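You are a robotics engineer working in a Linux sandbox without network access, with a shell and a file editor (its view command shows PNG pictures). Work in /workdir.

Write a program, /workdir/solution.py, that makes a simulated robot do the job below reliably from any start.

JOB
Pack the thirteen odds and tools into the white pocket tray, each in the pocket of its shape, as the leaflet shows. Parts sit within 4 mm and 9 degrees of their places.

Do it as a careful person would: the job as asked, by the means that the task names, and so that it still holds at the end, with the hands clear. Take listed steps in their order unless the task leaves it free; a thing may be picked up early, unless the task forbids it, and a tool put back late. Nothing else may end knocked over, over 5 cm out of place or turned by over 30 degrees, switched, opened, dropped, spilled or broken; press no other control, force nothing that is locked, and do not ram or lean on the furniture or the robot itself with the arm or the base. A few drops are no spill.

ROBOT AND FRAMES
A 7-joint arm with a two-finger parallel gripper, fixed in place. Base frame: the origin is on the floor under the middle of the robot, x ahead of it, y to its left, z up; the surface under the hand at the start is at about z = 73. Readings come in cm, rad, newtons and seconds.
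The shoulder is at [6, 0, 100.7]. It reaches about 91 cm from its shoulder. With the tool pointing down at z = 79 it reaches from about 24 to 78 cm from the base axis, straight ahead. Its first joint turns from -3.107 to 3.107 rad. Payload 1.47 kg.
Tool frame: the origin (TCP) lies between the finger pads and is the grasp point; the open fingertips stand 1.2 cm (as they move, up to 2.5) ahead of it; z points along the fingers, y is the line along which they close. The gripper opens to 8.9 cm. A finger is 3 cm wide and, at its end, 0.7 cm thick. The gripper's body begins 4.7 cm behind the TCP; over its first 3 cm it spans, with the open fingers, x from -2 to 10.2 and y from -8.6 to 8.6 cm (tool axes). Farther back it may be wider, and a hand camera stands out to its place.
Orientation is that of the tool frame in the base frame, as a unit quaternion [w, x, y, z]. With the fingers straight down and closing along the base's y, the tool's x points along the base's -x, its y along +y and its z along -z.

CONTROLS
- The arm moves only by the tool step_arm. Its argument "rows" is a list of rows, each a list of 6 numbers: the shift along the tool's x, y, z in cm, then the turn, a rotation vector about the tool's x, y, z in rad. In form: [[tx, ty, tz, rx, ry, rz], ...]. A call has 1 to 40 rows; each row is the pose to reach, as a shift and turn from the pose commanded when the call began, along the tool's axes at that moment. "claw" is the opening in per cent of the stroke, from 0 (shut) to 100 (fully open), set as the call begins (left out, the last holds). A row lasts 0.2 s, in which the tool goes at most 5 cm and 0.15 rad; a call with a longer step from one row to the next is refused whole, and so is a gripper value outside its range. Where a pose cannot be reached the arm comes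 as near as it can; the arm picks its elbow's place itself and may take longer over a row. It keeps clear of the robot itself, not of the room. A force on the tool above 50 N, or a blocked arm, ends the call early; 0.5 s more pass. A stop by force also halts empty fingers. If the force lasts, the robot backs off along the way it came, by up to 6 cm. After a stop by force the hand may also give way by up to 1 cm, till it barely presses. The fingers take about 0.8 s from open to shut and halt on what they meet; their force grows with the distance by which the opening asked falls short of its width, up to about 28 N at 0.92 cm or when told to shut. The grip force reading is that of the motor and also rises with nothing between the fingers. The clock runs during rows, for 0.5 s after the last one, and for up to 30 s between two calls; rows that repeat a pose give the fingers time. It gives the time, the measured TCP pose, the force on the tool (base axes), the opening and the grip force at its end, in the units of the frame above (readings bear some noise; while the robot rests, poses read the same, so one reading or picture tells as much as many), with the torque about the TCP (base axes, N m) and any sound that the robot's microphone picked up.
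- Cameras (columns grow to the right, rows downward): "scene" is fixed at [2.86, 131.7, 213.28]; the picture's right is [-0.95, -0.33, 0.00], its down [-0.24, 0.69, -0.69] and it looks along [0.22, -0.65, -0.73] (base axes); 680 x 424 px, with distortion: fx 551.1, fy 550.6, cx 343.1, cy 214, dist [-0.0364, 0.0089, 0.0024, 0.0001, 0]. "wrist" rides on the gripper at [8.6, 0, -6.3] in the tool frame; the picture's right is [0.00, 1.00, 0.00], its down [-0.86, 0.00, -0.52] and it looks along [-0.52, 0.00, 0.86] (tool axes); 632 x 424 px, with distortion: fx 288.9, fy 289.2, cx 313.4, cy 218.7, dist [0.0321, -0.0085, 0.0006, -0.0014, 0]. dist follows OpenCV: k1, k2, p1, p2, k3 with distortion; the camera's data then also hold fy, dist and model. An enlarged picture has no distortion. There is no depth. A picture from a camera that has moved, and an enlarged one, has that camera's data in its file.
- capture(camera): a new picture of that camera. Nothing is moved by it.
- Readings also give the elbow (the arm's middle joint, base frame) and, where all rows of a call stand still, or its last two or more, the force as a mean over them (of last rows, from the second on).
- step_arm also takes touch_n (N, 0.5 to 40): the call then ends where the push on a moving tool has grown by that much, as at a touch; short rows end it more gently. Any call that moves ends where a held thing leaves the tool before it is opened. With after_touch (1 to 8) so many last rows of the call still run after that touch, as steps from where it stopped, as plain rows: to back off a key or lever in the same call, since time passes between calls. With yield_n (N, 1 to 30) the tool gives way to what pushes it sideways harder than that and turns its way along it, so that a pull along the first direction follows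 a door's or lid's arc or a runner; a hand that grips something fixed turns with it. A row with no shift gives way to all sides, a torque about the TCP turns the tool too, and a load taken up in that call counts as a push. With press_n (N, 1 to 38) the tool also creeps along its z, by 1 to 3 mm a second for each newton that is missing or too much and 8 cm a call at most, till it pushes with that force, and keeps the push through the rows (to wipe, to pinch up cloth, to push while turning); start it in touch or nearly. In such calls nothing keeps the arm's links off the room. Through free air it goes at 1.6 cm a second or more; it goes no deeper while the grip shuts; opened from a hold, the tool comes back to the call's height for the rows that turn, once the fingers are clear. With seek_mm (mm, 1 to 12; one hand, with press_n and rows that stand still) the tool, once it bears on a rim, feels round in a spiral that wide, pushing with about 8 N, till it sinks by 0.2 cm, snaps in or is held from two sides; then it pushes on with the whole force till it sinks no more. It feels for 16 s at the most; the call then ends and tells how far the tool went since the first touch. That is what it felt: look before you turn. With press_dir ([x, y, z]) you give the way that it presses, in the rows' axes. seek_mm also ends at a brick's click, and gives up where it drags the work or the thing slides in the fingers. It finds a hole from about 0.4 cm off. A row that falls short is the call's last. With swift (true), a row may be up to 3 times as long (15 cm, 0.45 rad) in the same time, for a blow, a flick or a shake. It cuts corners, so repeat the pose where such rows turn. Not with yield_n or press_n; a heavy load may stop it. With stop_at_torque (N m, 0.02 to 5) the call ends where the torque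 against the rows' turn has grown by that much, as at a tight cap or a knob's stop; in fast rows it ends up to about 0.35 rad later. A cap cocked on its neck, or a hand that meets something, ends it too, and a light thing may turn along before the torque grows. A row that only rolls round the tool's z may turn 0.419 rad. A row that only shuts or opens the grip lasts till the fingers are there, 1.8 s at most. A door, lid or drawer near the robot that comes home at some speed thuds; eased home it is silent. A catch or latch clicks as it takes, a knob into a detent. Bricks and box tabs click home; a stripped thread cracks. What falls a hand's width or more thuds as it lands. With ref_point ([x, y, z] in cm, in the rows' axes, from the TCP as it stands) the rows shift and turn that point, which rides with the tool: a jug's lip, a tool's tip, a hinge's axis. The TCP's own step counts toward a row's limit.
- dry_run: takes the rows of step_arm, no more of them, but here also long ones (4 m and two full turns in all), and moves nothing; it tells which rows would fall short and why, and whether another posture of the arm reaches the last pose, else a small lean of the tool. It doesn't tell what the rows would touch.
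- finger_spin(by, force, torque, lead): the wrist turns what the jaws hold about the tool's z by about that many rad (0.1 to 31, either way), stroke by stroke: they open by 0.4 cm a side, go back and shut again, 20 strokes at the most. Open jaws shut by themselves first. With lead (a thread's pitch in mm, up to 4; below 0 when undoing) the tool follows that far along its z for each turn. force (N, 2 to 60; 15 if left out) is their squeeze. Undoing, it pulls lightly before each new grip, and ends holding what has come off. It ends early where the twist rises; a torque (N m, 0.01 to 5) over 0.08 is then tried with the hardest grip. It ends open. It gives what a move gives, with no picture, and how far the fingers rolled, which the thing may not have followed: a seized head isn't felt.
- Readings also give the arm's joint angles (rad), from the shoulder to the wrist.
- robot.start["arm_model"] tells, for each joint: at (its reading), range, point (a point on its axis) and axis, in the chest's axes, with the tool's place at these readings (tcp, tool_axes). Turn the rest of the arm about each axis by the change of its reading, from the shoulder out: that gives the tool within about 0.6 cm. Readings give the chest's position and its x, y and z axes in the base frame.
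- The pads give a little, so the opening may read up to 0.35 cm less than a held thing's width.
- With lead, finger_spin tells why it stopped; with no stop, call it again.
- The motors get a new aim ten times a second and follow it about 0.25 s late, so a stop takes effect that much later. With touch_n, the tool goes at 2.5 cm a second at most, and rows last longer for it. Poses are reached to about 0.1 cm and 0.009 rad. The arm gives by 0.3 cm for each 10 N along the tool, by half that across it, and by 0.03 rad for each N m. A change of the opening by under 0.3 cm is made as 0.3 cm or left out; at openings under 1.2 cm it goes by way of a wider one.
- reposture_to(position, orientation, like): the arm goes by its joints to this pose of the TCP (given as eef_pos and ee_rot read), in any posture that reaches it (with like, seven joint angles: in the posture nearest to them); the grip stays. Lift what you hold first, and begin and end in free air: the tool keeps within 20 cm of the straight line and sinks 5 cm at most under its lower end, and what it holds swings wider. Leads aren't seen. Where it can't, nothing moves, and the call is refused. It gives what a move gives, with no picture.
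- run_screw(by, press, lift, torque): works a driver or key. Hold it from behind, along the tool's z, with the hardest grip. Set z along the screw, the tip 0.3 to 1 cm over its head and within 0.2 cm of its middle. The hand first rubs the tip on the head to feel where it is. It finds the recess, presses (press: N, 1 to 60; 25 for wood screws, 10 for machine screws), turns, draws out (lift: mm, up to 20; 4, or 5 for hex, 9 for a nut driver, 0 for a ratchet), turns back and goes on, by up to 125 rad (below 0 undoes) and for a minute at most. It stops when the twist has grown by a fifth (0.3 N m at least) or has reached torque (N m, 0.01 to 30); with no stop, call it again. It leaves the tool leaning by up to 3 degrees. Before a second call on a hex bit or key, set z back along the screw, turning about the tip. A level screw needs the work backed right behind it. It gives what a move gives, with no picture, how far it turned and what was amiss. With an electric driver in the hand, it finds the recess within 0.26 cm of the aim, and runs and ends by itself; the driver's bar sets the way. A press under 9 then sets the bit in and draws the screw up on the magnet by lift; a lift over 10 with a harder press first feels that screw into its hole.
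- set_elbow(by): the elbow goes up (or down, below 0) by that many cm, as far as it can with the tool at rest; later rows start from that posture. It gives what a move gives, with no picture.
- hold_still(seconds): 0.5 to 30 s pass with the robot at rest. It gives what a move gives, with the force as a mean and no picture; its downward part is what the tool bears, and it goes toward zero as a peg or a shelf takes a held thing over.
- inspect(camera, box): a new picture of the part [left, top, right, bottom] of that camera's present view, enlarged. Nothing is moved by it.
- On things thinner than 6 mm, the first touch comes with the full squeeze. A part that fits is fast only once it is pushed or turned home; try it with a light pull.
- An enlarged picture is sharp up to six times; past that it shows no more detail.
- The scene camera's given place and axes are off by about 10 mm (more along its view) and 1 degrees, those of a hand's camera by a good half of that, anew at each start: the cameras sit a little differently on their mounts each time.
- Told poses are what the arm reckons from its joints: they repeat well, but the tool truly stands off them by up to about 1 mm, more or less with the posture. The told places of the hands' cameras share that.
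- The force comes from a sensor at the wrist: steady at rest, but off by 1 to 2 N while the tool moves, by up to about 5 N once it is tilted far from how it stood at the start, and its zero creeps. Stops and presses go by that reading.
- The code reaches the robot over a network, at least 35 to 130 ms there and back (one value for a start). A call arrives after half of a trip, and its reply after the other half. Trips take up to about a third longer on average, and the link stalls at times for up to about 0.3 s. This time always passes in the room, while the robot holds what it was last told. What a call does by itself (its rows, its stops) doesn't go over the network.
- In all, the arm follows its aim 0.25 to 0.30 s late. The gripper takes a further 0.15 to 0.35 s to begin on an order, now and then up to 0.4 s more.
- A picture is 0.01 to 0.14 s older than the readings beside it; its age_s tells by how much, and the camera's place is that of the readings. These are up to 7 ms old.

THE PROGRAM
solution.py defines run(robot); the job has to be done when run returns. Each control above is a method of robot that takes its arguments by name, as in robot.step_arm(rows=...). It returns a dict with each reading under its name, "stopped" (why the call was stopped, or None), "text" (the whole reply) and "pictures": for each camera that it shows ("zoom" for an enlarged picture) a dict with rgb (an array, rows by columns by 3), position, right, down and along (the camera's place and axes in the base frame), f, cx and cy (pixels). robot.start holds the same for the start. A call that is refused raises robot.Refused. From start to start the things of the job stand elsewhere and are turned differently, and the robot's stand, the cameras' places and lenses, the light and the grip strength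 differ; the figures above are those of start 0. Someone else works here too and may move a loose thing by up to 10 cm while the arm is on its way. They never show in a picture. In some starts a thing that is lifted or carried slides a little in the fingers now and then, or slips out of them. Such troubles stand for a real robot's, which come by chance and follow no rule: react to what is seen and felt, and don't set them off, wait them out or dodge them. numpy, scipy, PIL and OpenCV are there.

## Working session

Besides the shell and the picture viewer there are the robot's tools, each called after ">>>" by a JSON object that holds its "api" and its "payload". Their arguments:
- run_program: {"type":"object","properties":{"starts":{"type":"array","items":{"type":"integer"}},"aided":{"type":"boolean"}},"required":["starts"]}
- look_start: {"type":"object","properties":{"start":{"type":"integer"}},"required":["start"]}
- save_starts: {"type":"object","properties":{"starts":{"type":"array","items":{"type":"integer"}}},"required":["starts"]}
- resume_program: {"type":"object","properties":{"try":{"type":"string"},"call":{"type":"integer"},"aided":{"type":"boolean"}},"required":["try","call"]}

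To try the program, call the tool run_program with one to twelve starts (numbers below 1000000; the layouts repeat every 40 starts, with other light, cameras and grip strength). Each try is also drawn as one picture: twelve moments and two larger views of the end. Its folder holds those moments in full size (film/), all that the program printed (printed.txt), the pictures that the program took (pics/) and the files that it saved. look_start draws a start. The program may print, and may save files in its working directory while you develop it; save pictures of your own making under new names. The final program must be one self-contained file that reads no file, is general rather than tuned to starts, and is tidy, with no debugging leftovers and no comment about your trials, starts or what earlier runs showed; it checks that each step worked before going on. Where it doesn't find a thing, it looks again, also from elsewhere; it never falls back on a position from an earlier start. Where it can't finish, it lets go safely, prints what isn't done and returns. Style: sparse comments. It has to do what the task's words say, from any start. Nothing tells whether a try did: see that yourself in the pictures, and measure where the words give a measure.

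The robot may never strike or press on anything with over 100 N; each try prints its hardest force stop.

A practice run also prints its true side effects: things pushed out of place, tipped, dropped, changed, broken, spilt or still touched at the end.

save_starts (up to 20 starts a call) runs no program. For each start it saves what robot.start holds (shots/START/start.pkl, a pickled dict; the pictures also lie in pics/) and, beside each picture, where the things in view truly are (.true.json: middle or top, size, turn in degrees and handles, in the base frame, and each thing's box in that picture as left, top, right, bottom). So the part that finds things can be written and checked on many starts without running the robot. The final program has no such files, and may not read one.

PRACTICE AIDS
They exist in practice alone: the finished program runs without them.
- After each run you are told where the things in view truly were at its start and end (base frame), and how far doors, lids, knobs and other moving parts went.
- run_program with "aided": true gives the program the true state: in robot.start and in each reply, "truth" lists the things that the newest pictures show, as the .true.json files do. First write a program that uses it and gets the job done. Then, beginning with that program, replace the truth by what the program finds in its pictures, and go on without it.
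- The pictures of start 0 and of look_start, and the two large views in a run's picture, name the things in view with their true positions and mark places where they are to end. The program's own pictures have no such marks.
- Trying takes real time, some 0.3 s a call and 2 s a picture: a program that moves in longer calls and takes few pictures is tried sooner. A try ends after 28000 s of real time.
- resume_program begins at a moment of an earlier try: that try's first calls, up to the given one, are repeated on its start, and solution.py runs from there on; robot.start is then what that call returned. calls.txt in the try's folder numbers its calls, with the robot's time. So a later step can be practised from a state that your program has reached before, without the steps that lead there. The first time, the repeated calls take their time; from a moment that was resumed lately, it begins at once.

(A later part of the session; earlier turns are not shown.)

View /workdir/dev/wrist0.jpg

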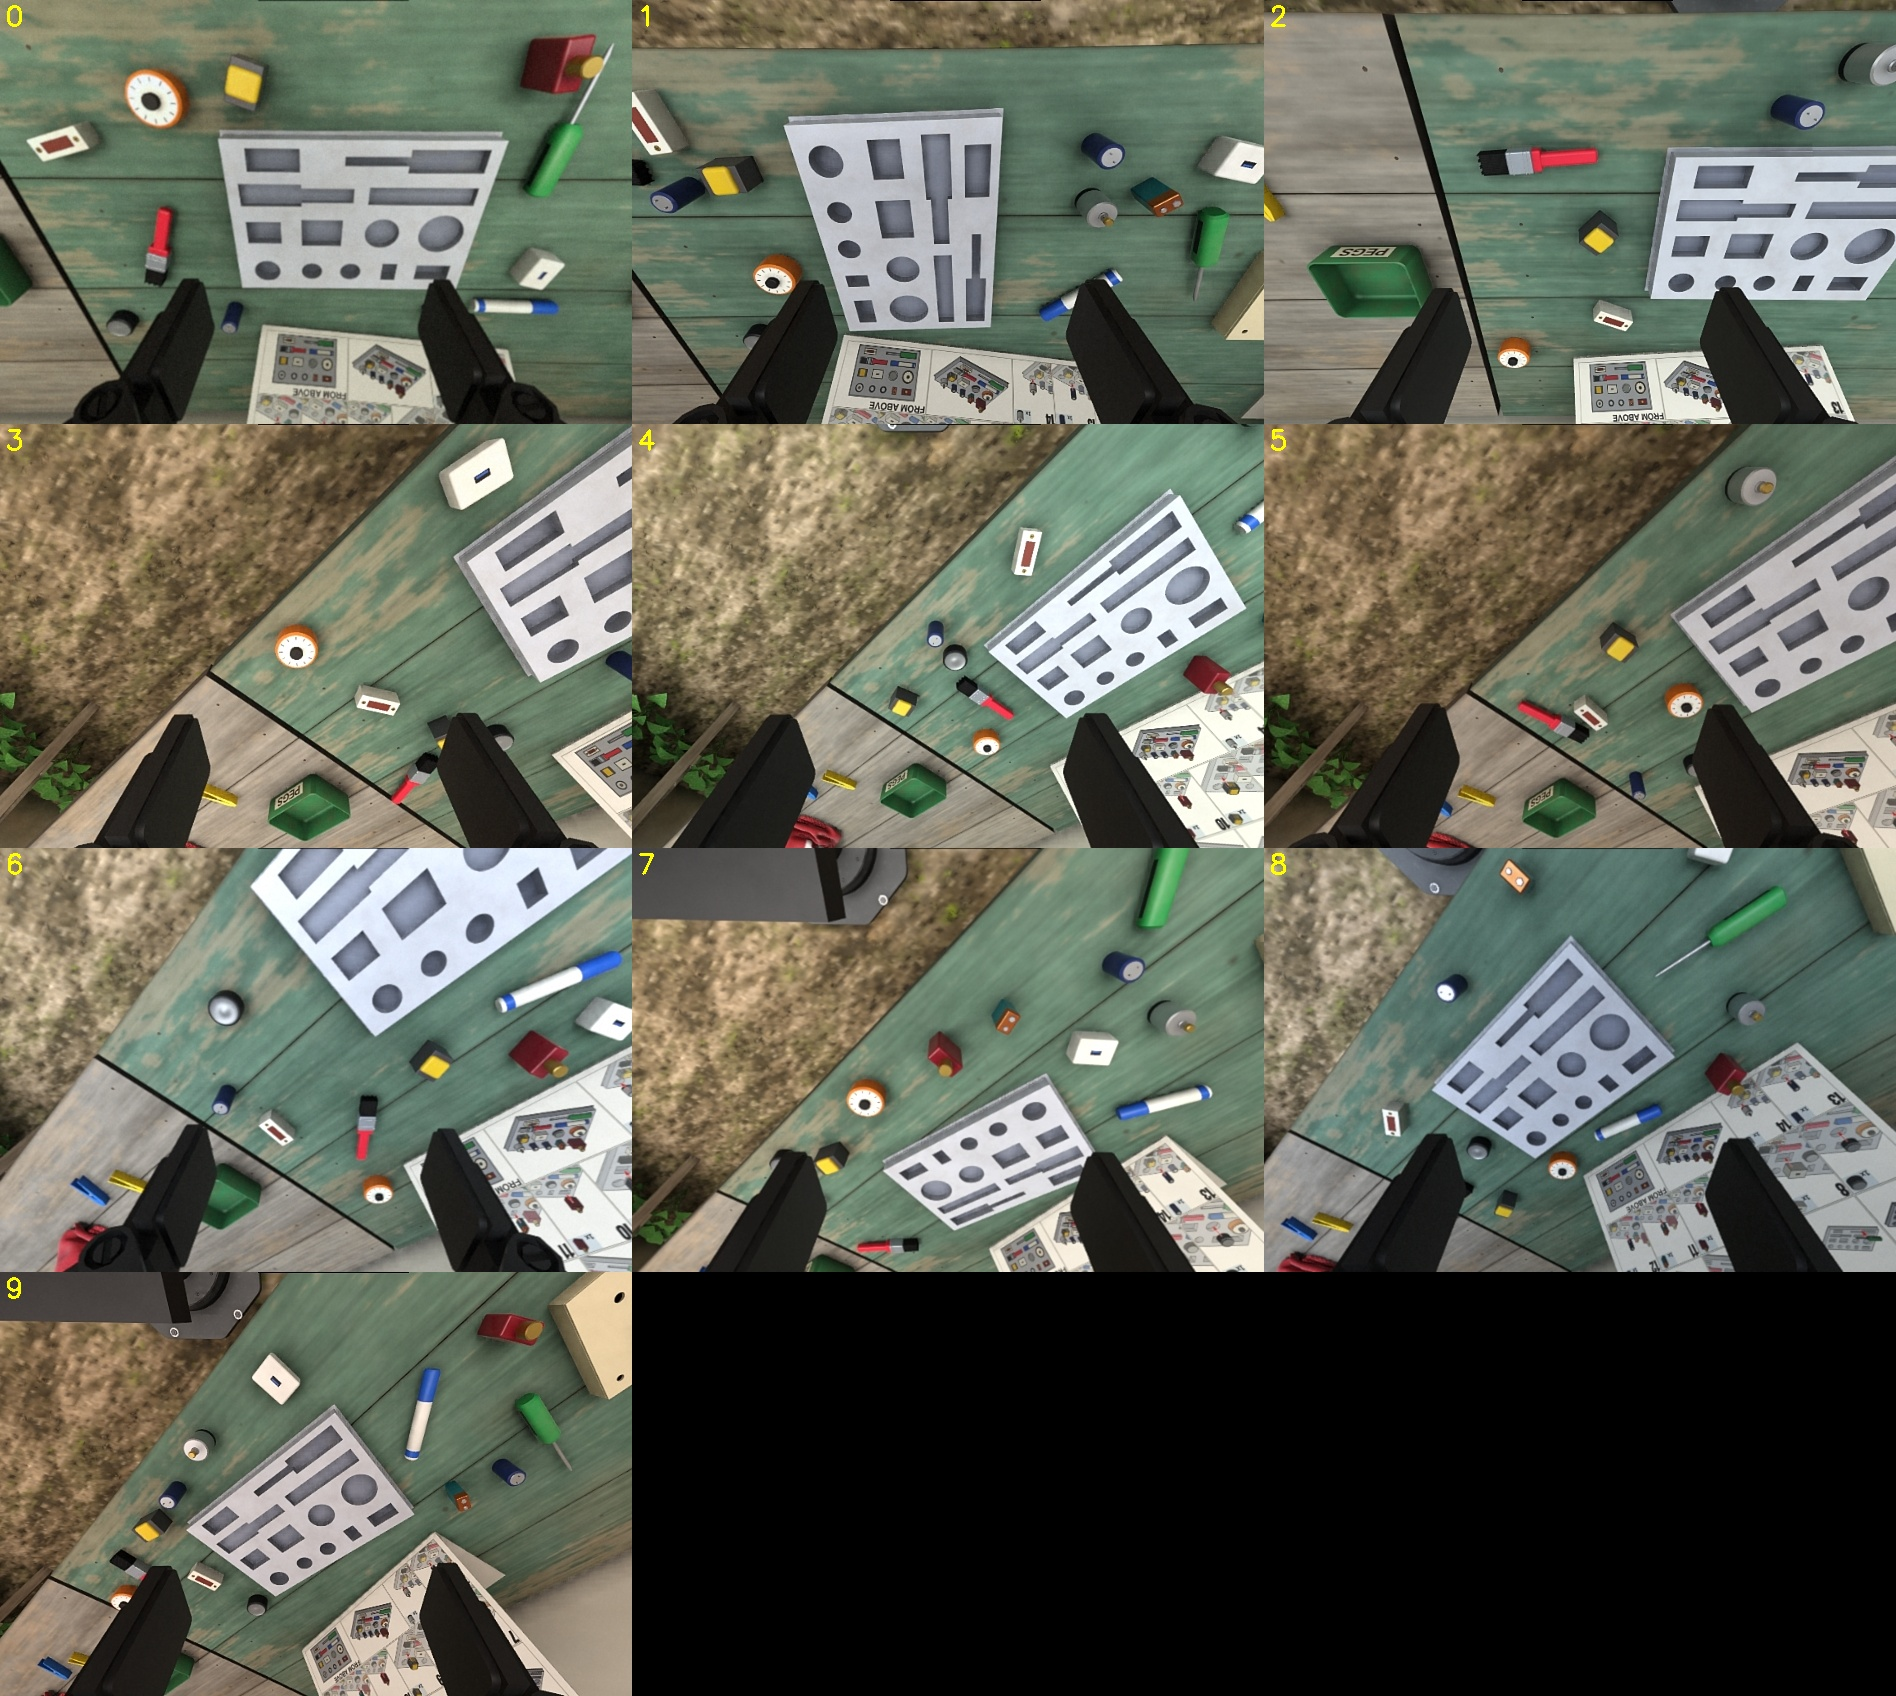

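View /workdir/dev/scene0.jpg

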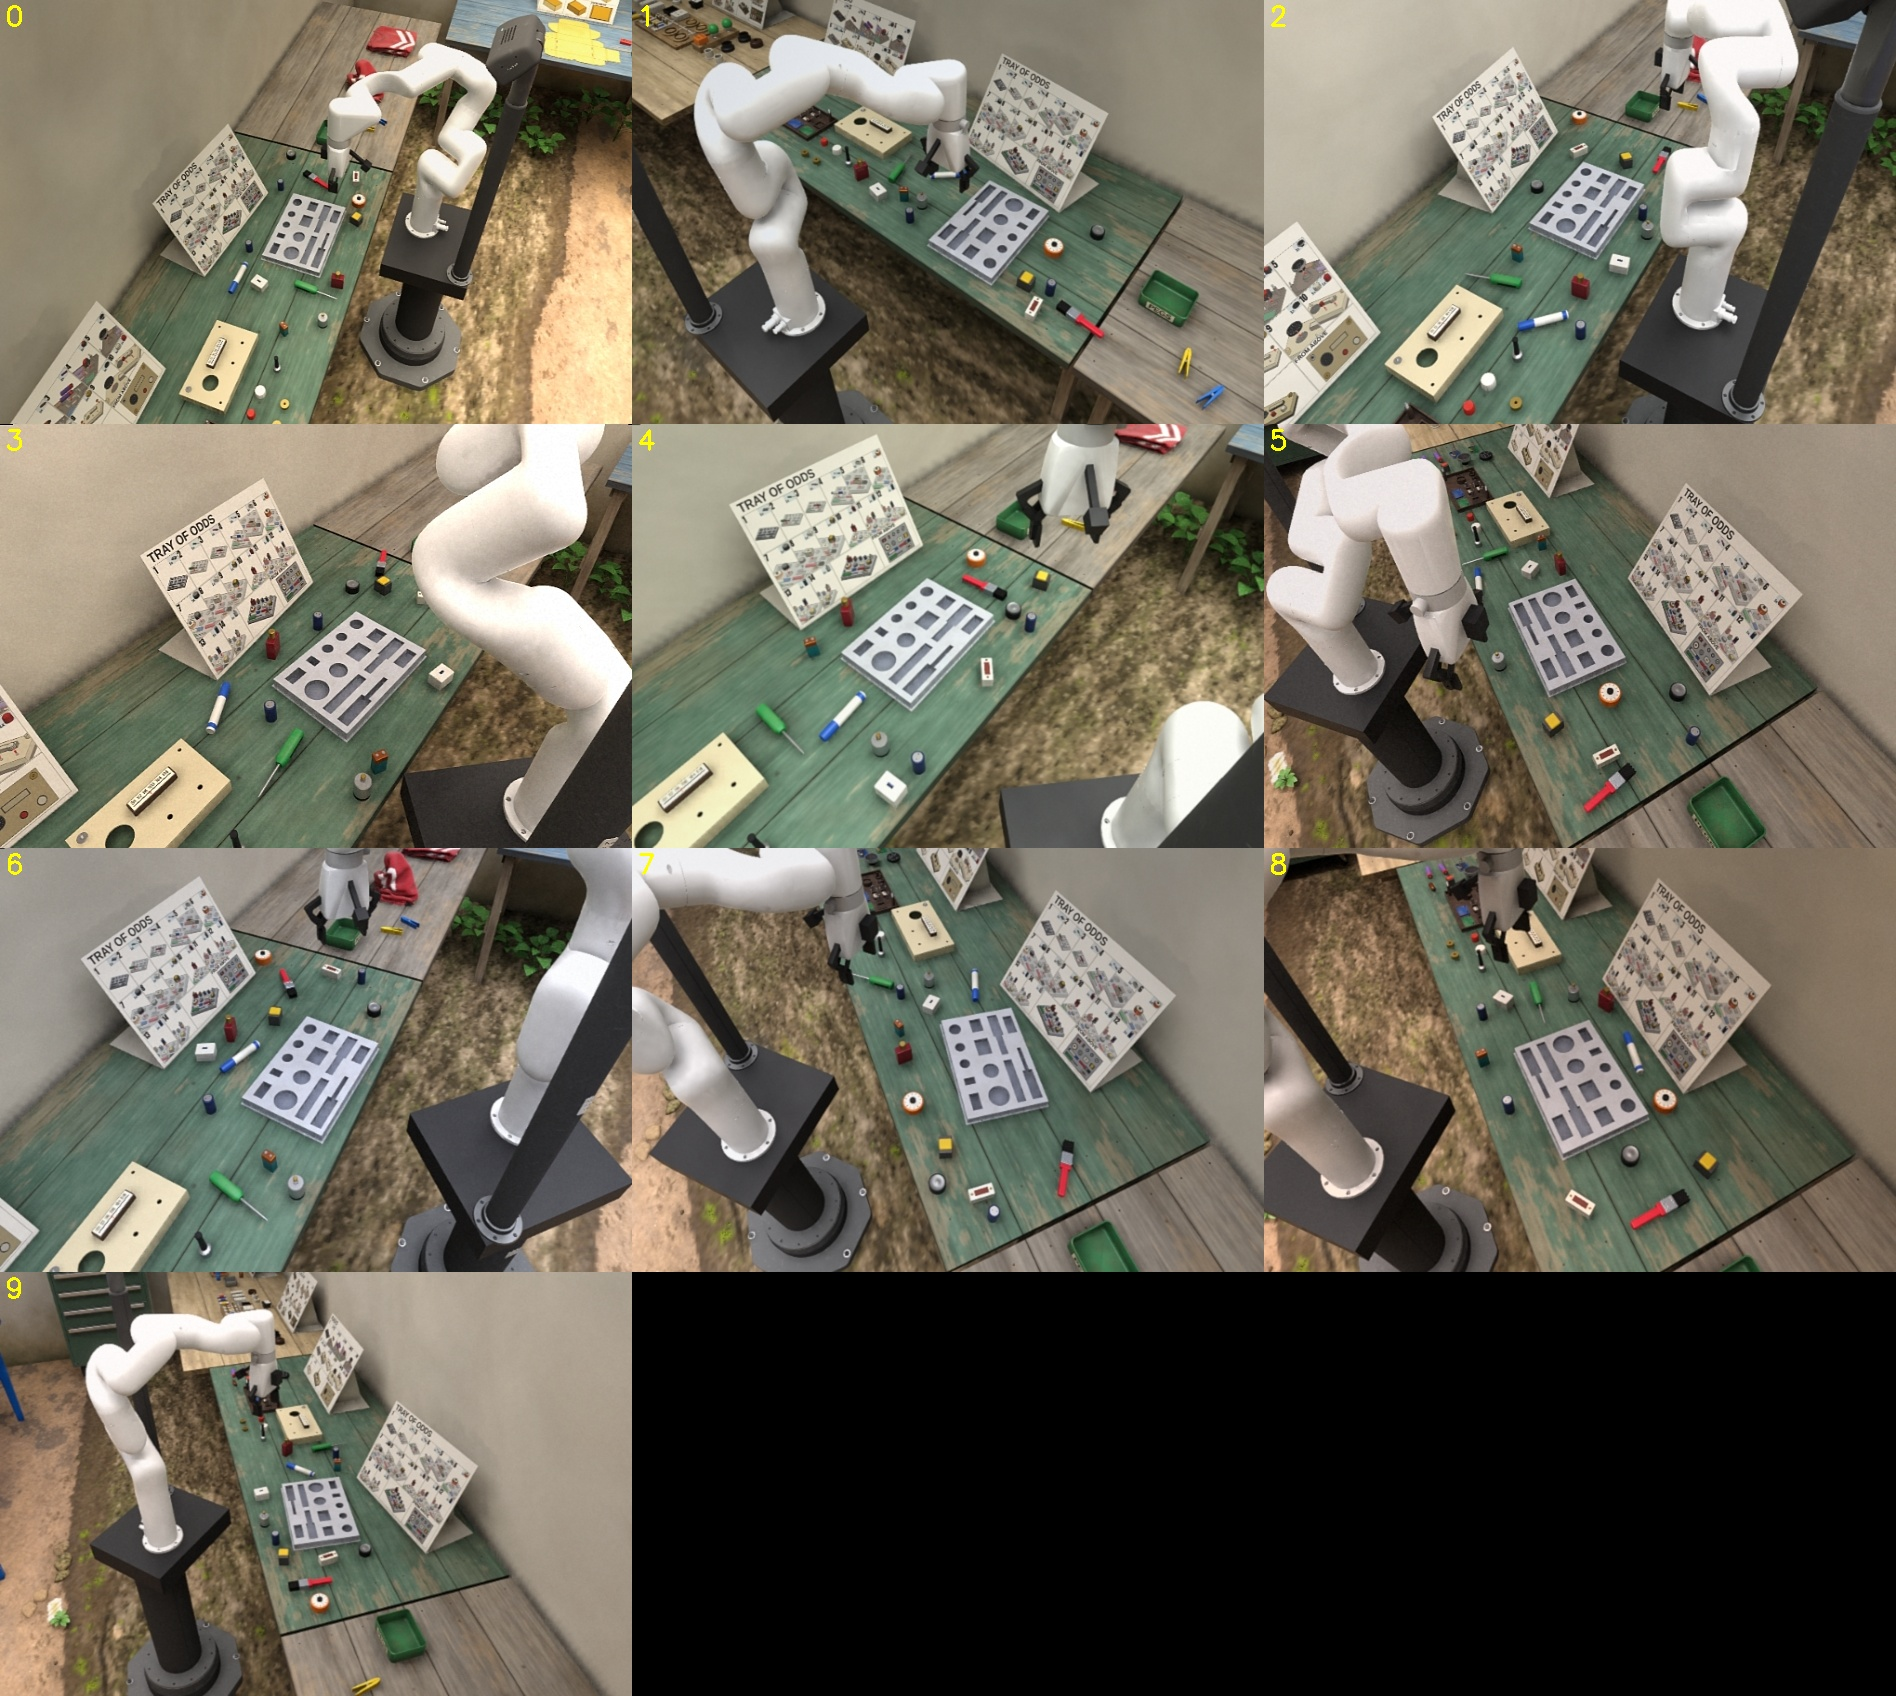

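```bash
cd /workdir && grep -l leaflet shots/*/pics/000_scene.true.json | while read f; do python3 -c "
import json,sys
T=json.load(open('$f'))['things']
print('$f',[x for x in T if x['name'] in('leaflet','white pocket tray')])
"; done
cat > dev/base.py <<'EOF'
import numpy as np, cv2, pickle
from scipy.spatial.transform import Rotation as Rot

def rot_of(r):
    w,x,y,z = r['ee_rot']
    return Rot.from_quat([x,y,z,w]).as_matrix()

def down(yaw, tilt=0.0):
    R0 = np.diag([-1.0,1,-1])
    return Rot.from_euler('z',yaw).as_matrix() @ Rot.from_euler('y',-tilt).as_matrix() @ R0

class Arm:
    def __init__(s, robot):
        s.robot=robot; s.last=robot.start
        s.p=np.array(robot.start['eef_pos'],float); s.R=rot_of(robot.start)
    def go(s,p,R=None,step=4.0,**kw):
        R=s.R if R is None else R
        p=np.array(p,float)
        d=s.R.T@(p-s.p); w=Rot.from_matrix(s.R.T@R).as_rotvec()
        n=int(max(1,np.ceil(np.linalg.norm(d)/step),np.ceil(np.linalg.norm(w)/0.14)))
        rows=[list(np.r_[d,w]*(i+1)/n) for i in range(n)]
        r=s.robot.step_arm(rows=rows,**kw)
        s.last=r
        s.p=p; s.R=R
        if r['stopped']:
            s.p=np.array(r['eef_pos']); s.R=rot_of(r)
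        return r
EOF
cat dev/base.py > solution.py
cat >> solution.py <<'EOF'

def run(robot):
    a=Arm(robot)
    print(robot.start.keys())
    r=a.go([52,10,100],down(0,0.5))
    print(r.keys()); print(r['text']); print(r['pictures'].keys())
    r=robot.capture(camera='wrist'); print(r.keys(), r['text'])
    r=a.go([60,14,92],down(0,0.55))
    print(r['text'])
    r=robot.capture(camera='wrist')
    for box in ([100,0,316,145],[316,0,532,145],[100,140,316,285],[316,140,532,285]):
        r=robot.inspect(camera='wrist',box=box)
        print(r['text'], {k:(v if k!='rgb' else v.shape) for k,v in r['pictures']['zoom'].items()})
    r=a.go([45,17.7,100],down(0,-0.54))
    r=robot.capture(camera='wrist')
    r=robot.inspect(camera='wrist',box=[150,100,480,320])
    print(r['text'], {k:(v if k!='rgb' else v.shape) for k,v in r['pictures']['zoom'].items()})
    r=robot.inspect(camera='scene',box=[150,110,300,280])
    print(r['text'], {k:(v if k!='rgb' else v.shape) for k,v in r['pictures']['zoom'].items()})
    r=robot.dry_run(rows=[[0,0,10,0,0,0],[-50,0,10,0,0,0]]); print(r)
EOF
```

```text
shots/19/pics/000_scene.true.json [{'name': 'white pocket tray', 'centre': [44.6, -3.6, 74.1], 'size': [30.8, 21.8, 2.2], 'yaw': -88.0, 'tilt': 0, 'foot_top_z': [73.0, 75.2], 'box': [259, 164, 399, 280]}, {'name': 'leaflet', 'centre': [79.8, -6.6, 86.3], 'size': [42.0, 19.3, 26.5], 'yaw': -87.0, 'tilt': 0, 'foot_top_z': [73.0, 99.5], 'box': [362, 50, 542, 231]}]
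shots/25/pics/000_scene.true.json [{'name': 'white pocket tray', 'centre': [51.8, 22.5, 74.1], 'size': [30.8, 21.8, 2.2], 'yaw': -40.0, 'tilt': 0, 'foot_top_z': [73.0, 75.2], 'box': [275, 166, 398, 272]}, {'name': 'leaflet', 'centre': [72.0, 45.8, 86.3], 'size': [42.0, 19.3, 26.5], 'yaw': -40.0, 'tilt': 0, 'foot_top_z': [73.0, 99.5], 'box': [373, 60, 523, 249]}]
shots/27/pics/000_scene.true.json [{'name': 'white pocket tray', 'centre': [49.4, 30.9, 74.1], 'size': [30.8, 21.8, 2.2], 'yaw': -45.0, 'tilt': 0, 'foot_top_z': [73.0, 75.2], 'box': [327, 152, 432, 263]}, {'name': 'leaflet', 'centre': [74.1, 51.6, 86.3], 'size': [42.0, 19.3, 26.5], 'yaw': -41.0, 'tilt': 0, 'foot_top_z': [73.0, 99.5], 'box': [433, 61, 613, 276]}]
shots/31/pics/000_scene.true.json [{'name': 'white pocket tray', 'centre': [45.1, 24.6, 74.1], 'size': [30.8, 21.8, 2.2], 'yaw': -41.0, 'tilt': 0, 'foot_top_z': [73.0, 75.2], 'box': [259, 178, 396, 297]}, {'name': 'leaflet', 'centre': [72.1, 48.5, 86.3], 'size': [42.0, 19.3, 26.5], 'yaw': -49.0, 'tilt': 0, 'foot_top_z': [73.0, 99.5], 'box': [390, 64, 549, 268]}]
```

>>> {"api": "run_program", "payload": {"starts": [0], "aided": true}}

```text
start 0: the program ran to its end; ended at 5 s after 13 calls; force stops 0; side effects: none; picture: runs/004_start0/film.png
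truly, at the start (base frame, cm): white pocket tray middle [45.4, 17.7, 74.1], turned -90.0 degrees; green screwdriver middle [34.0, 39.0, 74.2], turned 176.0 degrees; short red brush middle [49.8, -7.8, 73.9], turned -21.0 degrees; blue marker middle [60.4, 42.8, 74.0], turned 89.0 degrees; porcelain fuse holder middle [35.5, -13.6, 74.2], turned 106.0 degrees; orange timer middle [31.1, -2.7, 74.5], turned -97.0 degrees; round black buzzer middle [64.4, -17.4, 74.0], turned -176.0 degrees; white phone charger middle [52.6, 42.8, 74.4], turned -15.0 degrees; yellow transformer middle [29.6, 6.3, 74.8], turned -19.0 degrees; dark red scent bottle middle [28.1, 34.1, 76.4], turned 7.0 degrees; teal block battery middle [38.8, 55.5, 75.4], turned -29.0 degrees; tall blue capacitor middle [61.7, 30.8, 75.1], turned 82.0 degrees; tall blue capacitor middle [61.9, 0.4, 75.1], turned 2.0 degrees; round silver motor middle [28.3, 48.6, 75.6], turned 2.0 degrees
truly, at the end (base frame, cm): white pocket tray middle [45.4, 17.7, 74.1], turned -90.0 degrees; green screwdriver middle [34.0, 39.0, 74.2], turned 176.0 degrees; short red brush middle [49.8, -7.8, 73.9], turned -21.0 degrees; blue marker middle [60.4, 42.8, 74.0], turned 89.0 degrees; porcelain fuse holder middle [35.5, -13.6, 74.2], turned 106.0 degrees; orange timer middle [31.1, -2.7, 74.5], turned -97.0 degrees; round black buzzer middle [64.4, -17.4, 74.0], turned -176.0 degrees; white phone charger middle [52.6, 42.8, 74.4], turned -15.0 degrees; yellow transformer middle [29.6, 6.3, 74.8], turned -19.0 degrees; dark red scent bottle middle [28.1, 34.1, 76.4], turned 7.0 degrees; teal block battery middle [38.8, 55.5, 75.4], turned -29.0 degrees; tall blue capacitor middle [61.7, 30.8, 75.1], turned 82.0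 degrees; tall blue capacitor middle [61.9, 0.4, 75.1], turned 2.0 degrees; round silver motor middle [28.3, 48.6, 75.6], turned 2.0 degrees; leaflet middle [78.1, 23.8, 86.3], turned -98.0 degrees
, -0.7254]), 'f': 1363.2, 'cx': 633.7, 'cy': 259.6, 'age_s': 0.064, 'rgb': (423, 680, 3)}
{'stopped': None, 'text': 'would fall short: row 2 (row 2: the arm is stretched; short by 23.6 cm and 0.0 rad; no clear posture reaches the last pose from here)', 'would fall short': 'row 2 (row 2: the arm is stretched; short by 23.6 cm and 0.0 rad; no clear posture reaches the last pose from here)', 'truth': [{'name': 'white pocket tray', 'centre': [45.4, 17.7, 74.1], 'size': [30.8, 21.8, 2.2], 'yaw': -90.0, 'tilt': 0, 'foot_top_z': [73.0, 75.2]}, {'name': 'green screwdriver', 'centre': [34.0, 39.0, 74.2], 'size': [15.0, 2.4, 2.4], 'yaw': 176.0, 'tilt': 0, 'foot_top_z': [73.0, 75.4]}, {'name': 'short red brush', 'centre': [49.8, -7.8, 73.9], 'size': [12.8, 2.6, 1.8], 'yaw': -21.0, 'tilt': 0, 'foot_top_z': [73.0, 74.8]}, {'name': 'blue marker', 'centre': [60.4, 42.8, 74.0], 'size': [12.0, 1.9, 1.9], 'yaw': 89.0, 'tilt': 0, 'foot_top_z': [73.0, 75.0]}, {'name': 'porcelain fuse holder', 'centre': [35.5, -13.6, 74.2], 'size': [5.6, 2.4, 2.4], 'yaw': 106.0, 'tilt': 0, 'foot_top_z': [73.0, 75.4]}, {'name': 'orange timer', 'centre': [31.1, -2.7, 74.5], 'size': [5.2, 5.2, 3.1], 'yaw': -97.0, 'tilt': 0, 'foot_top_z': [73.0, 76.1]}, {'name': 'round black buzzer', 'centre': [64.4, -17.4, 74.0], 'size': [4.0, 4.0, 2.1], 'yaw': -176.0, 'tilt': 0, 'foot_top_z': [73.0, 75.1]}, {'name': 'white phone charger', 'centre': [52.6, 42.8, 74.4], 'size': [4.8, 3.6, 2.8], 'yaw': -15.0, 'tilt': 0, 'foot_top_z': [73.0, 75.8]}, {'name': 'yellow transformer', 'centre': [29.6, 6.3, 74.8], 'size': [4.0, 3.0, 3.6], 'yaw':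 -19.0, 'tilt': 0, 'foot_top_z': [73.0, 76.6]}, {'name': 'dark red scent bottle', 'centre': [28.1, 34.1, 76.4], 'size': [4.2, 2.2, 6.8], 'yaw': 7.0, 'tilt': 0, 'foot_top_z': [73.0, 79.8]}, {'name': 'teal block battery', 'centre': [38.8, 55.5, 75.4], 'size': [2.6, 1.7, 4.8], 'yaw': -29.0, 'tilt': 0, 'foot_top_z': [73.0, 77.8]}, {'name': 'tall blue capacitor', 'centre': [61.7, 30.8, 75.1], 'size': [2.5, 2.5, 4.2], 'yaw': 82.0, 'tilt': 0, 'foot_top_z': [73.0, 77.2]}, {'name': 'tall blue capacitor', 'centre': [61.9, 0.4, 75.1], 'size': [2.5, 2.5, 4.2], 'yaw': 2.0, 'tilt': 0, 'foot_top_z': [73.0, 77.2]}, {'name': 'round silver motor', 'centre': [28.3, 48.6, 75.6], 'size': [3.2, 3.2, 5.3], 'yaw': 2.0, 'tilt': 0, 'foot_top_z': [73.0, 78.3]}, {'name': 'leaflet', 'centre': [78.1, 23.8, 86.3], 'size': [42.0, 19.3, 26.5], 'yaw': -98.0, 'tilt': 0, 'foot_top_z': [73.0, 99.5]}], 'pictures': {}}
```

```bash
cd /workdir/runs/004_start0 && ls -R . && cat calls.txt && cut -c1-400 printed.txt | head -90
```

```text
.:
calls.txt
film
film.png
pics
printed.txt
solution.py

./film:
00_0s.png
01_0s.png
02_0s.png
03_5s.png
04_5s.png
05_5s.png
06_5s.png
07_5s.png
08_5s.png
09_5s.png
10_5s.png
11_5s.png

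./pics:
000_scene.json
000_scene.png
000_wrist.json
000_wrist.png
002_wrist.json
002_wrist.png
004_wrist.json
004_wrist.png
005_zoom.json
005_zoom.png
006_zoom.json
006_zoom.png
007_zoom.json
007_zoom.png
008_zoom.json
008_zoom.png
011_wrist.json
011_wrist.png
012_zoom.json
012_zoom.png
013_zoom.json
013_zoom.png
1 1.6 s step_arm
2 1.6 s capture
3 2.8 s step_arm
4 2.8 s capture
5 2.9 s inspect
6 2.9 s inspect
7 3.0 s inspect
8 3.0 s inspect
9 5.2 s step_arm
10 5.2 s capture
11 5.3 s inspect
12 5.3 s inspect
13 5.4 s dry_run
dict_keys(['stopped', 'text', 'clock', 'eef_pos', 'ee_rot', 'force', 'wrist_torque', 'opening', 'grip_force', 'joint angles', 'elbow', 'chest position', 'chest axes', 'truth', 'pictures', 'arm_model'])
dict_keys(['stopped', 'text', 'clock', 'eef_pos', 'ee_rot', 'force', 'wrist_torque', 'opening', 'grip_force', 'joint angles', 'elbow', "joints allow a turn about the tool's z of", 'chest position', 'chest axes', 'truth', 'pictures'])
clock: 1.6
eef_pos: [52.01, 9.92, 100.02]
ee_rot: [0.244, -0.001, 0.97, 0.001]
force: [0.3, -0.8, 0.6]
wrist_torque: [0.1, 0.09, 0.05]
opening: 8.9
grip_force: 0.0
joint angles: [0.859, -0.374, -0.586, 2.424, -0.576, 0.616, -2.482]
elbow: [3.92, -6.89, 129.62]
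joints allow a turn about the tool's z of: [6.283, -0.873]
chest position: [-0.02, -0.01, 100.68]
chest axes: [[1.0, 0.0, 0.0], [0.0, 1.0, 0.0], [0.0, 0.0, 1.0]]
dict_keys([])
dict_keys(['stopped', 'text', 'taken', 'truth', 'pictures']) taken
clock: 2.8
eef_pos: [60.05, 13.92, 92.03]
ee_rot: [0.27, 0.0, 0.963, -0.002]
force: [0.2, -0.4, -0.1]
wrist_torque: [0.04, 0.0, 0.04]
opening: 8.9
grip_force: 0.0
joint angles: [0.895, 0.115, -0.644, 2.293, -0.321, 0.241, -2.578]
elbow: [13.18, 3.91, 129.31]
joints allow a turn about the tool's z of: [6.283, -0.524]
chest position: [-0.01, -0.01, 100.68]
chest axes: [[1.0, 0.0, -0.0001], [0.0, 1.0, 0.0], [0.0001, 0.0, 1.0]]
2.95 times; it has an f, cx and cy of its own {'position': array([49.43, 13.95, 92.88]), 'right': array([ 8.0e-04,  1.0e+00, -3.1e-03]), 'down': array([0.4603, 0.0024, 0.8878]), 'along': array([ 0.8878, -0.0023, -0.4603]), 'f': 852.9, 'cx': 620.9, 'cy': 635.2, 'age_s': 0.032, 'rgb': (421, 632, 3)}
2.96 times; it has an f, cx and cy of its own {'position': array([49.44, 13.96, 92.87]), 'right': array([ 7.e-04,  1.e+00, -3.e-03]), 'down': array([0.4597, 0.0024, 0.8881]), 'along': array([ 0.8881, -0.0021, -0.4597]), 'f': 854.3, 'cx': -7.0, 'cy': 636.2, 'age_s': 0.049, 'rgb': (421, 632, 3)}
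2.91 times; it has an f, cx and cy of its own {'position': array([49.44, 13.95, 92.87]), 'right': array([ 7.0e-04,  1.0e+00, -2.9e-03]), 'down': array([0.4594, 0.0023, 0.8882]), 'along': array([ 0.8882, -0.0021, -0.4594]), 'f': 841.8, 'cx': 617.6, 'cy': 228.6, 'age_s': 0.056, 'rgb': (421, 632, 3)}
2.91 times; it has an f, cx and cy of its own {'position': array([49.44, 13.95, 92.87]), 'right': array([ 8.0e-04,  1.0e+00, -2.9e-03]), 'down': array([0.4593, 0.0022, 0.8883]), 'along': array([ 0.8883, -0.002 , -0.4593]), 'f': 841.8, 'cx': -2.5, 'cy': 228.6, 'age_s': 0.039, 'rgb': (421, 632, 3)}
1.93 times; it has an f, cx and cy of its own {'position': array([ 40.9 ,  17.67, 109.83]), 'right': array([-9.0e-04,  1.0e+00,  5.3e-03]), 'down': array([1.00e+00, 8.00e-04, 1.04e-02]), 'along': array([ 0.0103,  0.0053, -1.    ]), 'f': 556.4, 'cx': 312.2, 'cy': 227.2, 'age_s': 0.046, 'rgb': (421, 632, 3)}
2.47 times; it has an f, cx and cy of its own {'position': array([  2.86, 131.7 , 213.28]), 'right': array([-0.9453, -0.3262,  0.    ]), 'down': array([-0.2367,  0.6857, -0.6883]), 'along': array([ 0.2245, -0.6506, -0.7254]), 'f': 1363.2, 'cx': 633.7, 'cy': 259.6, 'age_s': 0.064, 'rgb': (423, 680, 3)}
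{'stopped': None, 'text': 'would fall short: row 2 (row 2: the arm is stretched; short by 23.6 cm and 0.0 rad; no clear posture reaches the last pose from here)', 'would fall short': 'row 2 (row 2: the arm is stretched; short by 23.6 cm and 0.0 rad; no clear posture reaches the last pose from here)', 'truth': [{'name': 'white pocket tray', 'centre': [45.4, 17.7, 74.1], 'size': [30.8, 21.8, 2.2], '
```

View /workdir/runs/004_start0/film.png

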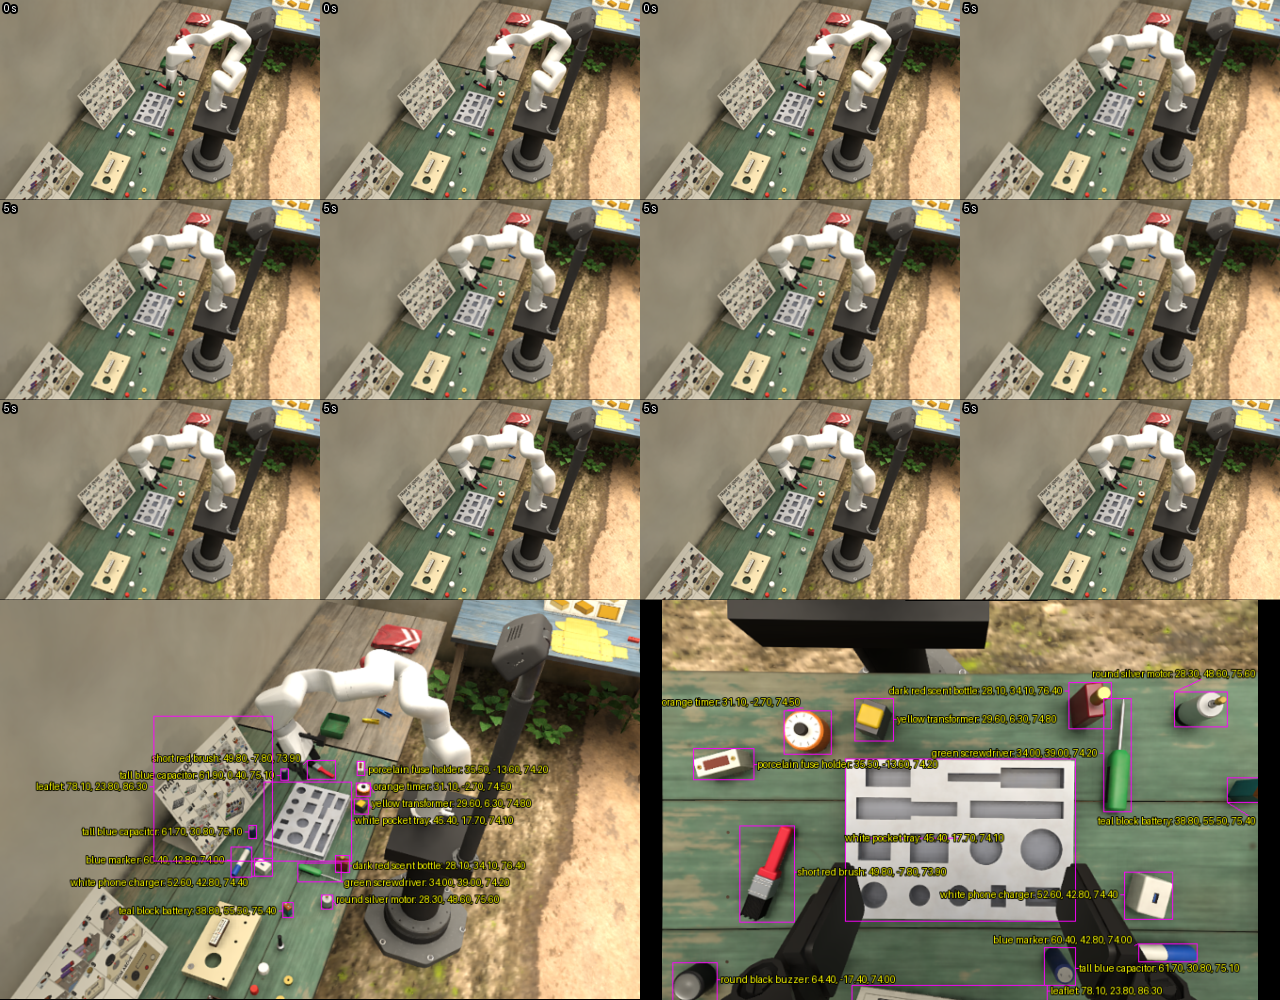

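```bash
cd /workdir/runs/004_start0/pics && python3 -c "
import cv2,numpy as np
r=lambda n: cv2.imread(n)
a=np.vstack([np.hstack([r('005_zoom.png'),r('006_zoom.png')]),np.hstack([r('007_zoom.png'),r('008_zoom.png')])])
cv2.imwrite('/workdir/dev/leaf.png',cv2.rotate(a,cv2.ROTATE_180))
b=np.hstack([cv2.rotate(r('002_wrist.png'),cv2.ROTATE_180),cv2.rotate(r('004_wrist.png'),cv2.ROTATE_180)])
cv2.imwrite('/workdir/dev/leaf2.png',b)
"
```

```text
(no output)
```

View /workdir/dev/leaf.png

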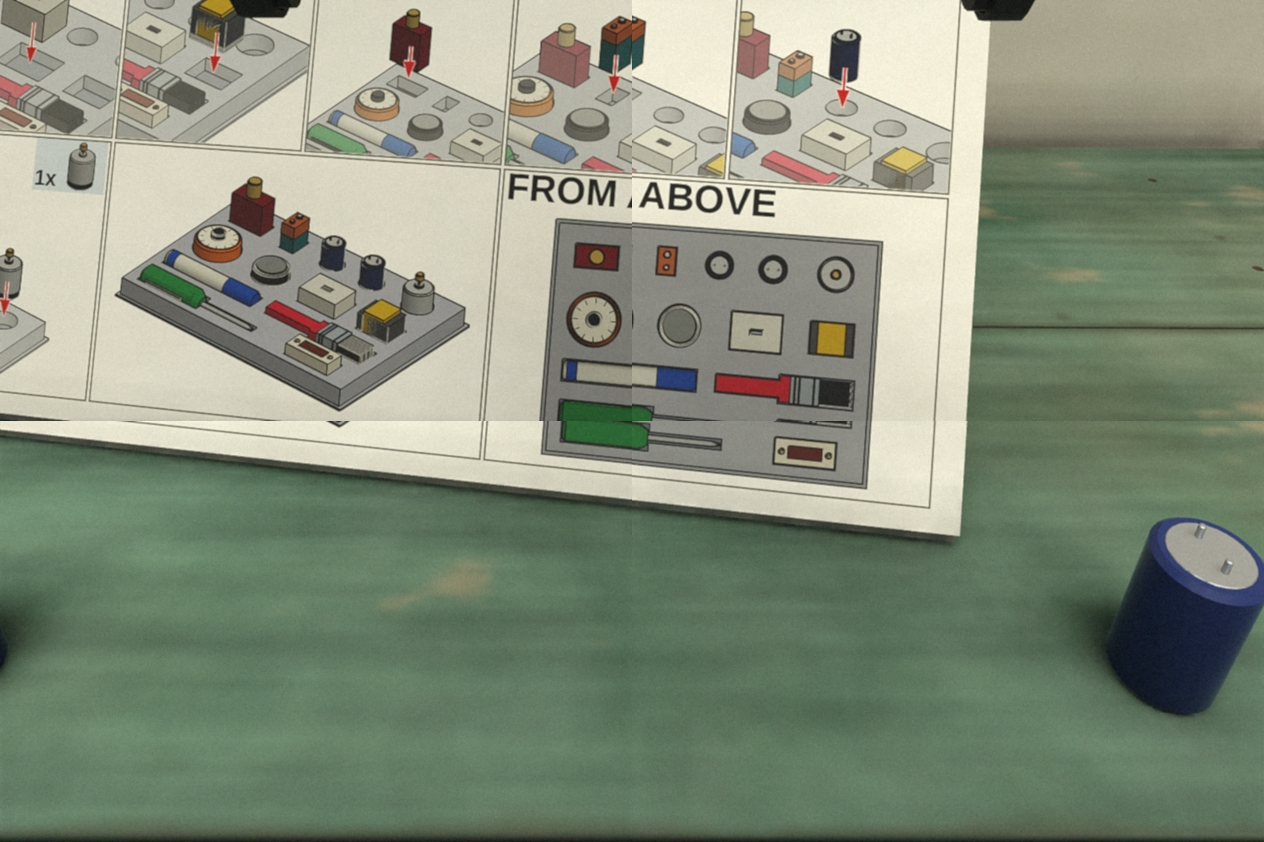

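View /workdir/dev/leaf2.png

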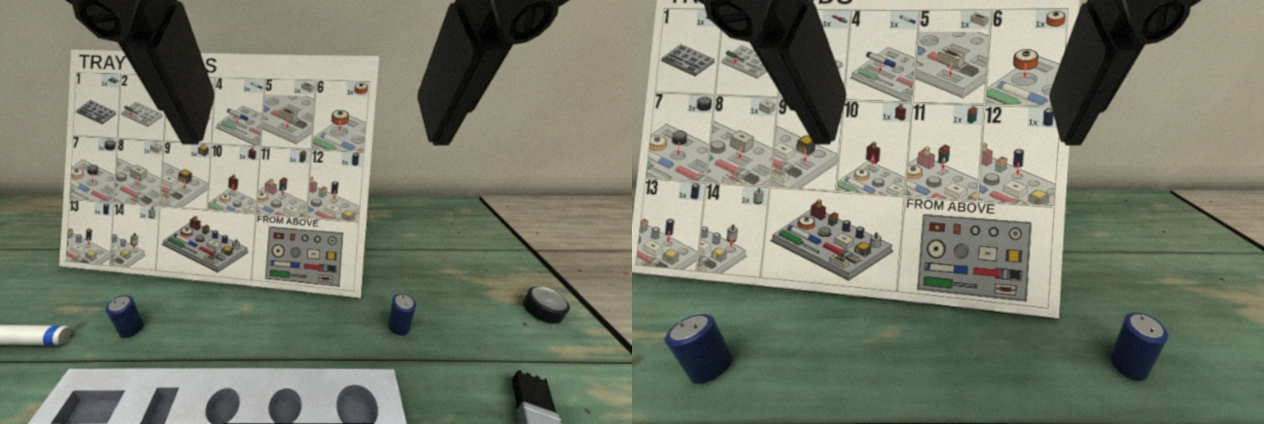

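View /workdir/runs/004_start0/pics/012_zoom.png

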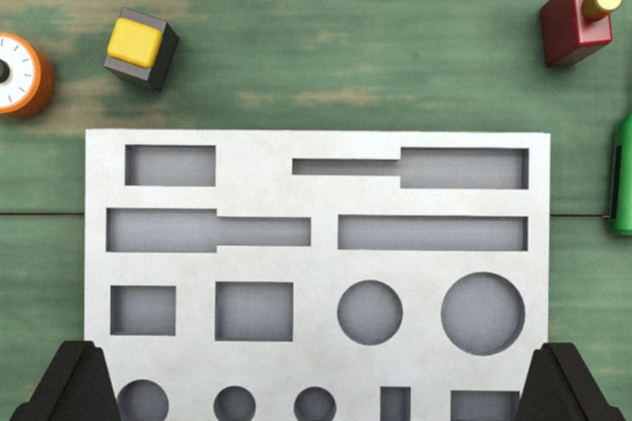

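```bash
cd /workdir && python3 -c "
import json,pickle,collections
import numpy as np
rows=[];gaps=[]
def corners(x):
    a=np.radians(x['yaw']);R=np.array([[np.cos(a),-np.sin(a)],[np.sin(a),np.cos(a)]])
    t=np.linspace(-.5,.5,25)
    if abs(x['size'][0]-x['size'][1])<.01: P=np.c_[np.cos(t*2*np.pi),np.sin(t*2*np.pi)]*.5
    else: P=np.r_[np.c_[t,t*0+.5],np.c_[t,t*0-.5],np.c_[t*0+.5,t],np.c_[t*0-.5,t]]
    return (P*x['size'][:2])@R.T+x['centre'][:2]
for s in range(40):
    T=json.load(open(f'shots/{s}/pics/000_scene.true.json'))['things']
    t=T[0]
    far=[]
    P=[x for x in T[1:] if x['name']!='leaflet']
    for x in P:
        d=np.array(x['centre'][:2])-[6,0]; r=np.hypot(*d)
        rel=(x['yaw']-np.degrees(np.arctan2(d[1],d[0]))+90)%180-90
        if r>71 and x['name'] not in ('peg tin','stub aerial','yellow peg','brass thumb nut','radio front shell','white radio knob'): far.append('%s %.0f(%.0f)'%(x['name'].split()[-1],r,rel))
        if r<27: far.append('NEAR %s %.0f'%(x['name'].split()[-1],r))
    A=[t]+P
    g=min((np.linalg.norm(corners(a)[:,None]-corners(b)[None],axis=2).min(),a['name'].split()[-1],b['name'].split()[-1]) for i,a in enumerate(A) for b in A[:i])
    rt=np.hypot(*(corners(t)-[6,0]).T)
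    dt=max(np.hypot(*(np.array(x['centre'][:2])-t['centre'][:2])) for x in P if x['name'] not in ('peg tin','stub aerial','yellow peg','brass thumb nut','radio front shell','white radio knob'))
    print(s,'tray %.0f-%.0f'%(rt.min(),rt.max()),'spread %.0f'%dt,'gap %.1f %s %s'%g,far)
"
cat dev/base.py > solution.py
cat >> solution.py <<'EOF'

def proj(pic,P):
    d=np.asarray(P,float)-pic['position']
    z=d@pic['along']
    return np.array([pic['cx']+pic['f']*(d@pic['right'])/z, pic['cy']+pic['f']*(d@pic['down'])/z]), z

def run(robot):
    a=Arm(robot); out=[]
    truth=robot.start['truth']
    def keep(r,name,cam):
        p=dict(r['pictures'][cam]); p['name']=name; p['eef']=a.last['eef_pos']; p['rot']=a.last['ee_rot']; p['q']=a.last['joint angles']; out.append(p); return p
    views=[([45,17.7,100],0,-0.54),([50,-8,92],0.0,-0.5),([38,-2,92],0.0,-0.54),([40,0,95],0.8,-0.2),([42,17,100],1.5,-0.2),([42,20,102],2.4,-0.3),([46,18,104],3.1,-0.2),([40,42,95],3.6,-0.4),([48,36,94],2.2,-0.2),([40,30,100],4.8,-0.2)]
    for p,yaw,tilt in views:
        a.go(p,down(yaw,tilt))
        r=robot.step_arm(rows=[[0]*6]*2); a.last=r
        print(p,yaw,tilt,r['eef_pos'],r['joint angles'],r["joints allow a turn about the tool's z of"],r['stopped'])
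        pic=keep(robot.capture(camera='wrist'),'full','wrist')
        for t in truth:
            uv,z=proj(pic,t['centre'])
            if z<5 or z>45: continue
            h=pic['f']/z*np.linalg.norm(t['size'])/2*1.1
            if 'tray' in t['name']:
                h=h*0.75
            elif uv[0]-h<0 or uv[0]+h>632 or uv[1]-h<0 or uv[1]+h>400 or (uv[1]>270 and (abs(uv[0]-170)<70 or abs(uv[0]-470)<70)): continue
            box=[int(max(0,uv[0]-h*1.49)),int(max(0,uv[1]-h)),int(min(632,uv[0]+h*1.49)),int(min(424,uv[1]+h))]
            if box[2]-box[0]<20 or box[3]-box[1]<20: continue
            q=keep(robot.inspect(camera='wrist',box=box),t['name'],'zoom'); q['truth']=t; q['box']=box
    pickle.dump(out,open('views.pkl','wb'))
EOF
```

```text
0 tray 29-60 spread 40 gap 2.5 transformer tray ['NEAR timer 25', 'NEAR transformer 24']
1 tray 38-75 spread 45 gap 2.4 transformer holder ['buzzer 83(47)']
2 tray 29-60 spread 44 gap 2.9 capacitor tray ['timer 83(-32)', 'NEAR charger 22', 'NEAR motor 26']
3 tray 34-60 spread 44 gap 2.6 motor battery ['brush 78(-27)']
4 tray 46-72 spread 35 gap 2.7 capacitor buzzer ['timer 74(-31)', 'bottle 75(-47)', 'battery 74(53)']
5 tray 41-68 spread 41 gap 2.0 holder brush ['buzzer 80(-48)', 'capacitor 83(-6)']
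6 tray 36-63 spread 49 gap 3.4 charger marker ['brush 73(-28)', 'timer 87(-85)', 'charger 76(19)', 'bottle 73(-71)']
7 tray 52-77 spread 46 gap 2.5 capacitor holder ['brush 75(78)', 'marker 74(48)']
8 tray 40-64 spread 34 gap 2.5 timer tray ['transformer 74(-48)']
9 tray 40-65 spread 38 gap 2.3 transformer tray ['screwdriver 74(-25)', 'capacitor 72(-60)']
10 tray 31-64 spread 41 gap 2.5 motor battery []
11 tray 35-63 spread 44 gap 3.1 motor battery ['capacitor 72(20)']
12 tray 28-60 spread 38 gap 2.9 marker screwdriver ['brush 73(-84)']
13 tray 35-65 spread 42 gap 2.1 motor screwdriver []
14 tray 44-68 spread 40 gap 2.6 capacitor battery ['brush 76(31)']
15 tray 45-70 spread 42 gap 2.0 capacitor tray ['buzzer 83(-48)']
16 tray 32-66 spread 45 gap 2.8 capacitor timer ['brush 82(45)']
17 tray 41-66 spread 37 gap 1.9 battery marker ['buzzer 80(23)']
18 tray 40-66 spread 37 gap 3.0 transformer tray ['screwdriver 73(-23)']
19 tray 28-53 spread 42 gap 2.8 transformer tray ['NEAR transformer 27', 'NEAR motor 21']
20 tray 45-71 spread 40 gap 1.4 bottle tray ['marker 77(-29)', 'bottle 71(42)']
21 tray 40-64 spread 39 gap 2.7 transformer brush ['marker 72(65)', 'bottle 81(-19)']
22 tray 28-56 spread 39 gap 2.8 bottle tray ['NEAR motor 23']
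23 tray 40-69 spread 40 gap 2.6 bottle tray ['brush 75(-81)']
24 tray 46-73 spread 43 gap 3.3 capacitor tray ['capacitor 73(9)']
25 tray 36-68 spread 43 gap 2.5 battery tray ['buzzer 80(13)']
26 tray 35-66 spread 45 gap 3.4 bottle tray ['transformer 78(-76)']
27 tray 42-68 spread 42 gap 1.8 capacitor screwdriver ['brush 72(51)', 'buzzer 77(49)', 'transformer 72(70)']
28 tray 35-62 spread 41 gap 3.1 battery charger ['marker 72(46)']
29 tray 40-69 spread 38 gap 2.6 buzzer tray ['transformer 82(-42)']
30 tray 36-65 spread 41 gap 2.1 transformer tray ['brush 74(-17)']
31 tray 33-62 spread 36 gap 2.4 motor bottle []
32 tray 43-67 spread 35 gap 3.5 capacitor screwdriver ['brush 81(81)']
33 tray 24-59 spread 40 gap 2.6 capacitor buzzer ['NEAR capacitor 20']
34 tray 31-55 spread 38 gap 2.4 battery charger ['buzzer 73(9)', 'NEAR charger 21', 'NEAR battery 25']
35 tray 40-64 spread 40 gap 2.6 bottle marker []
36 tray 40-70 spread 38 gap 2.4 charger tray ['brush 81(70)', 'buzzer 78(-32)', 'capacitor 74(84)']
37 tray 43-68 spread 43 gap 3.2 buzzer brush ['screwdriver 76(-16)', 'battery 79(37)']
38 tray 31-58 spread 41 gap 2.1 capacitor battery ['NEAR motor 23']
39 tray 50-75 spread 38 gap 3.0 capacitor tray ['transformer 81(74)', 'bottle 79(-47)', 'battery 80(-35)']
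```

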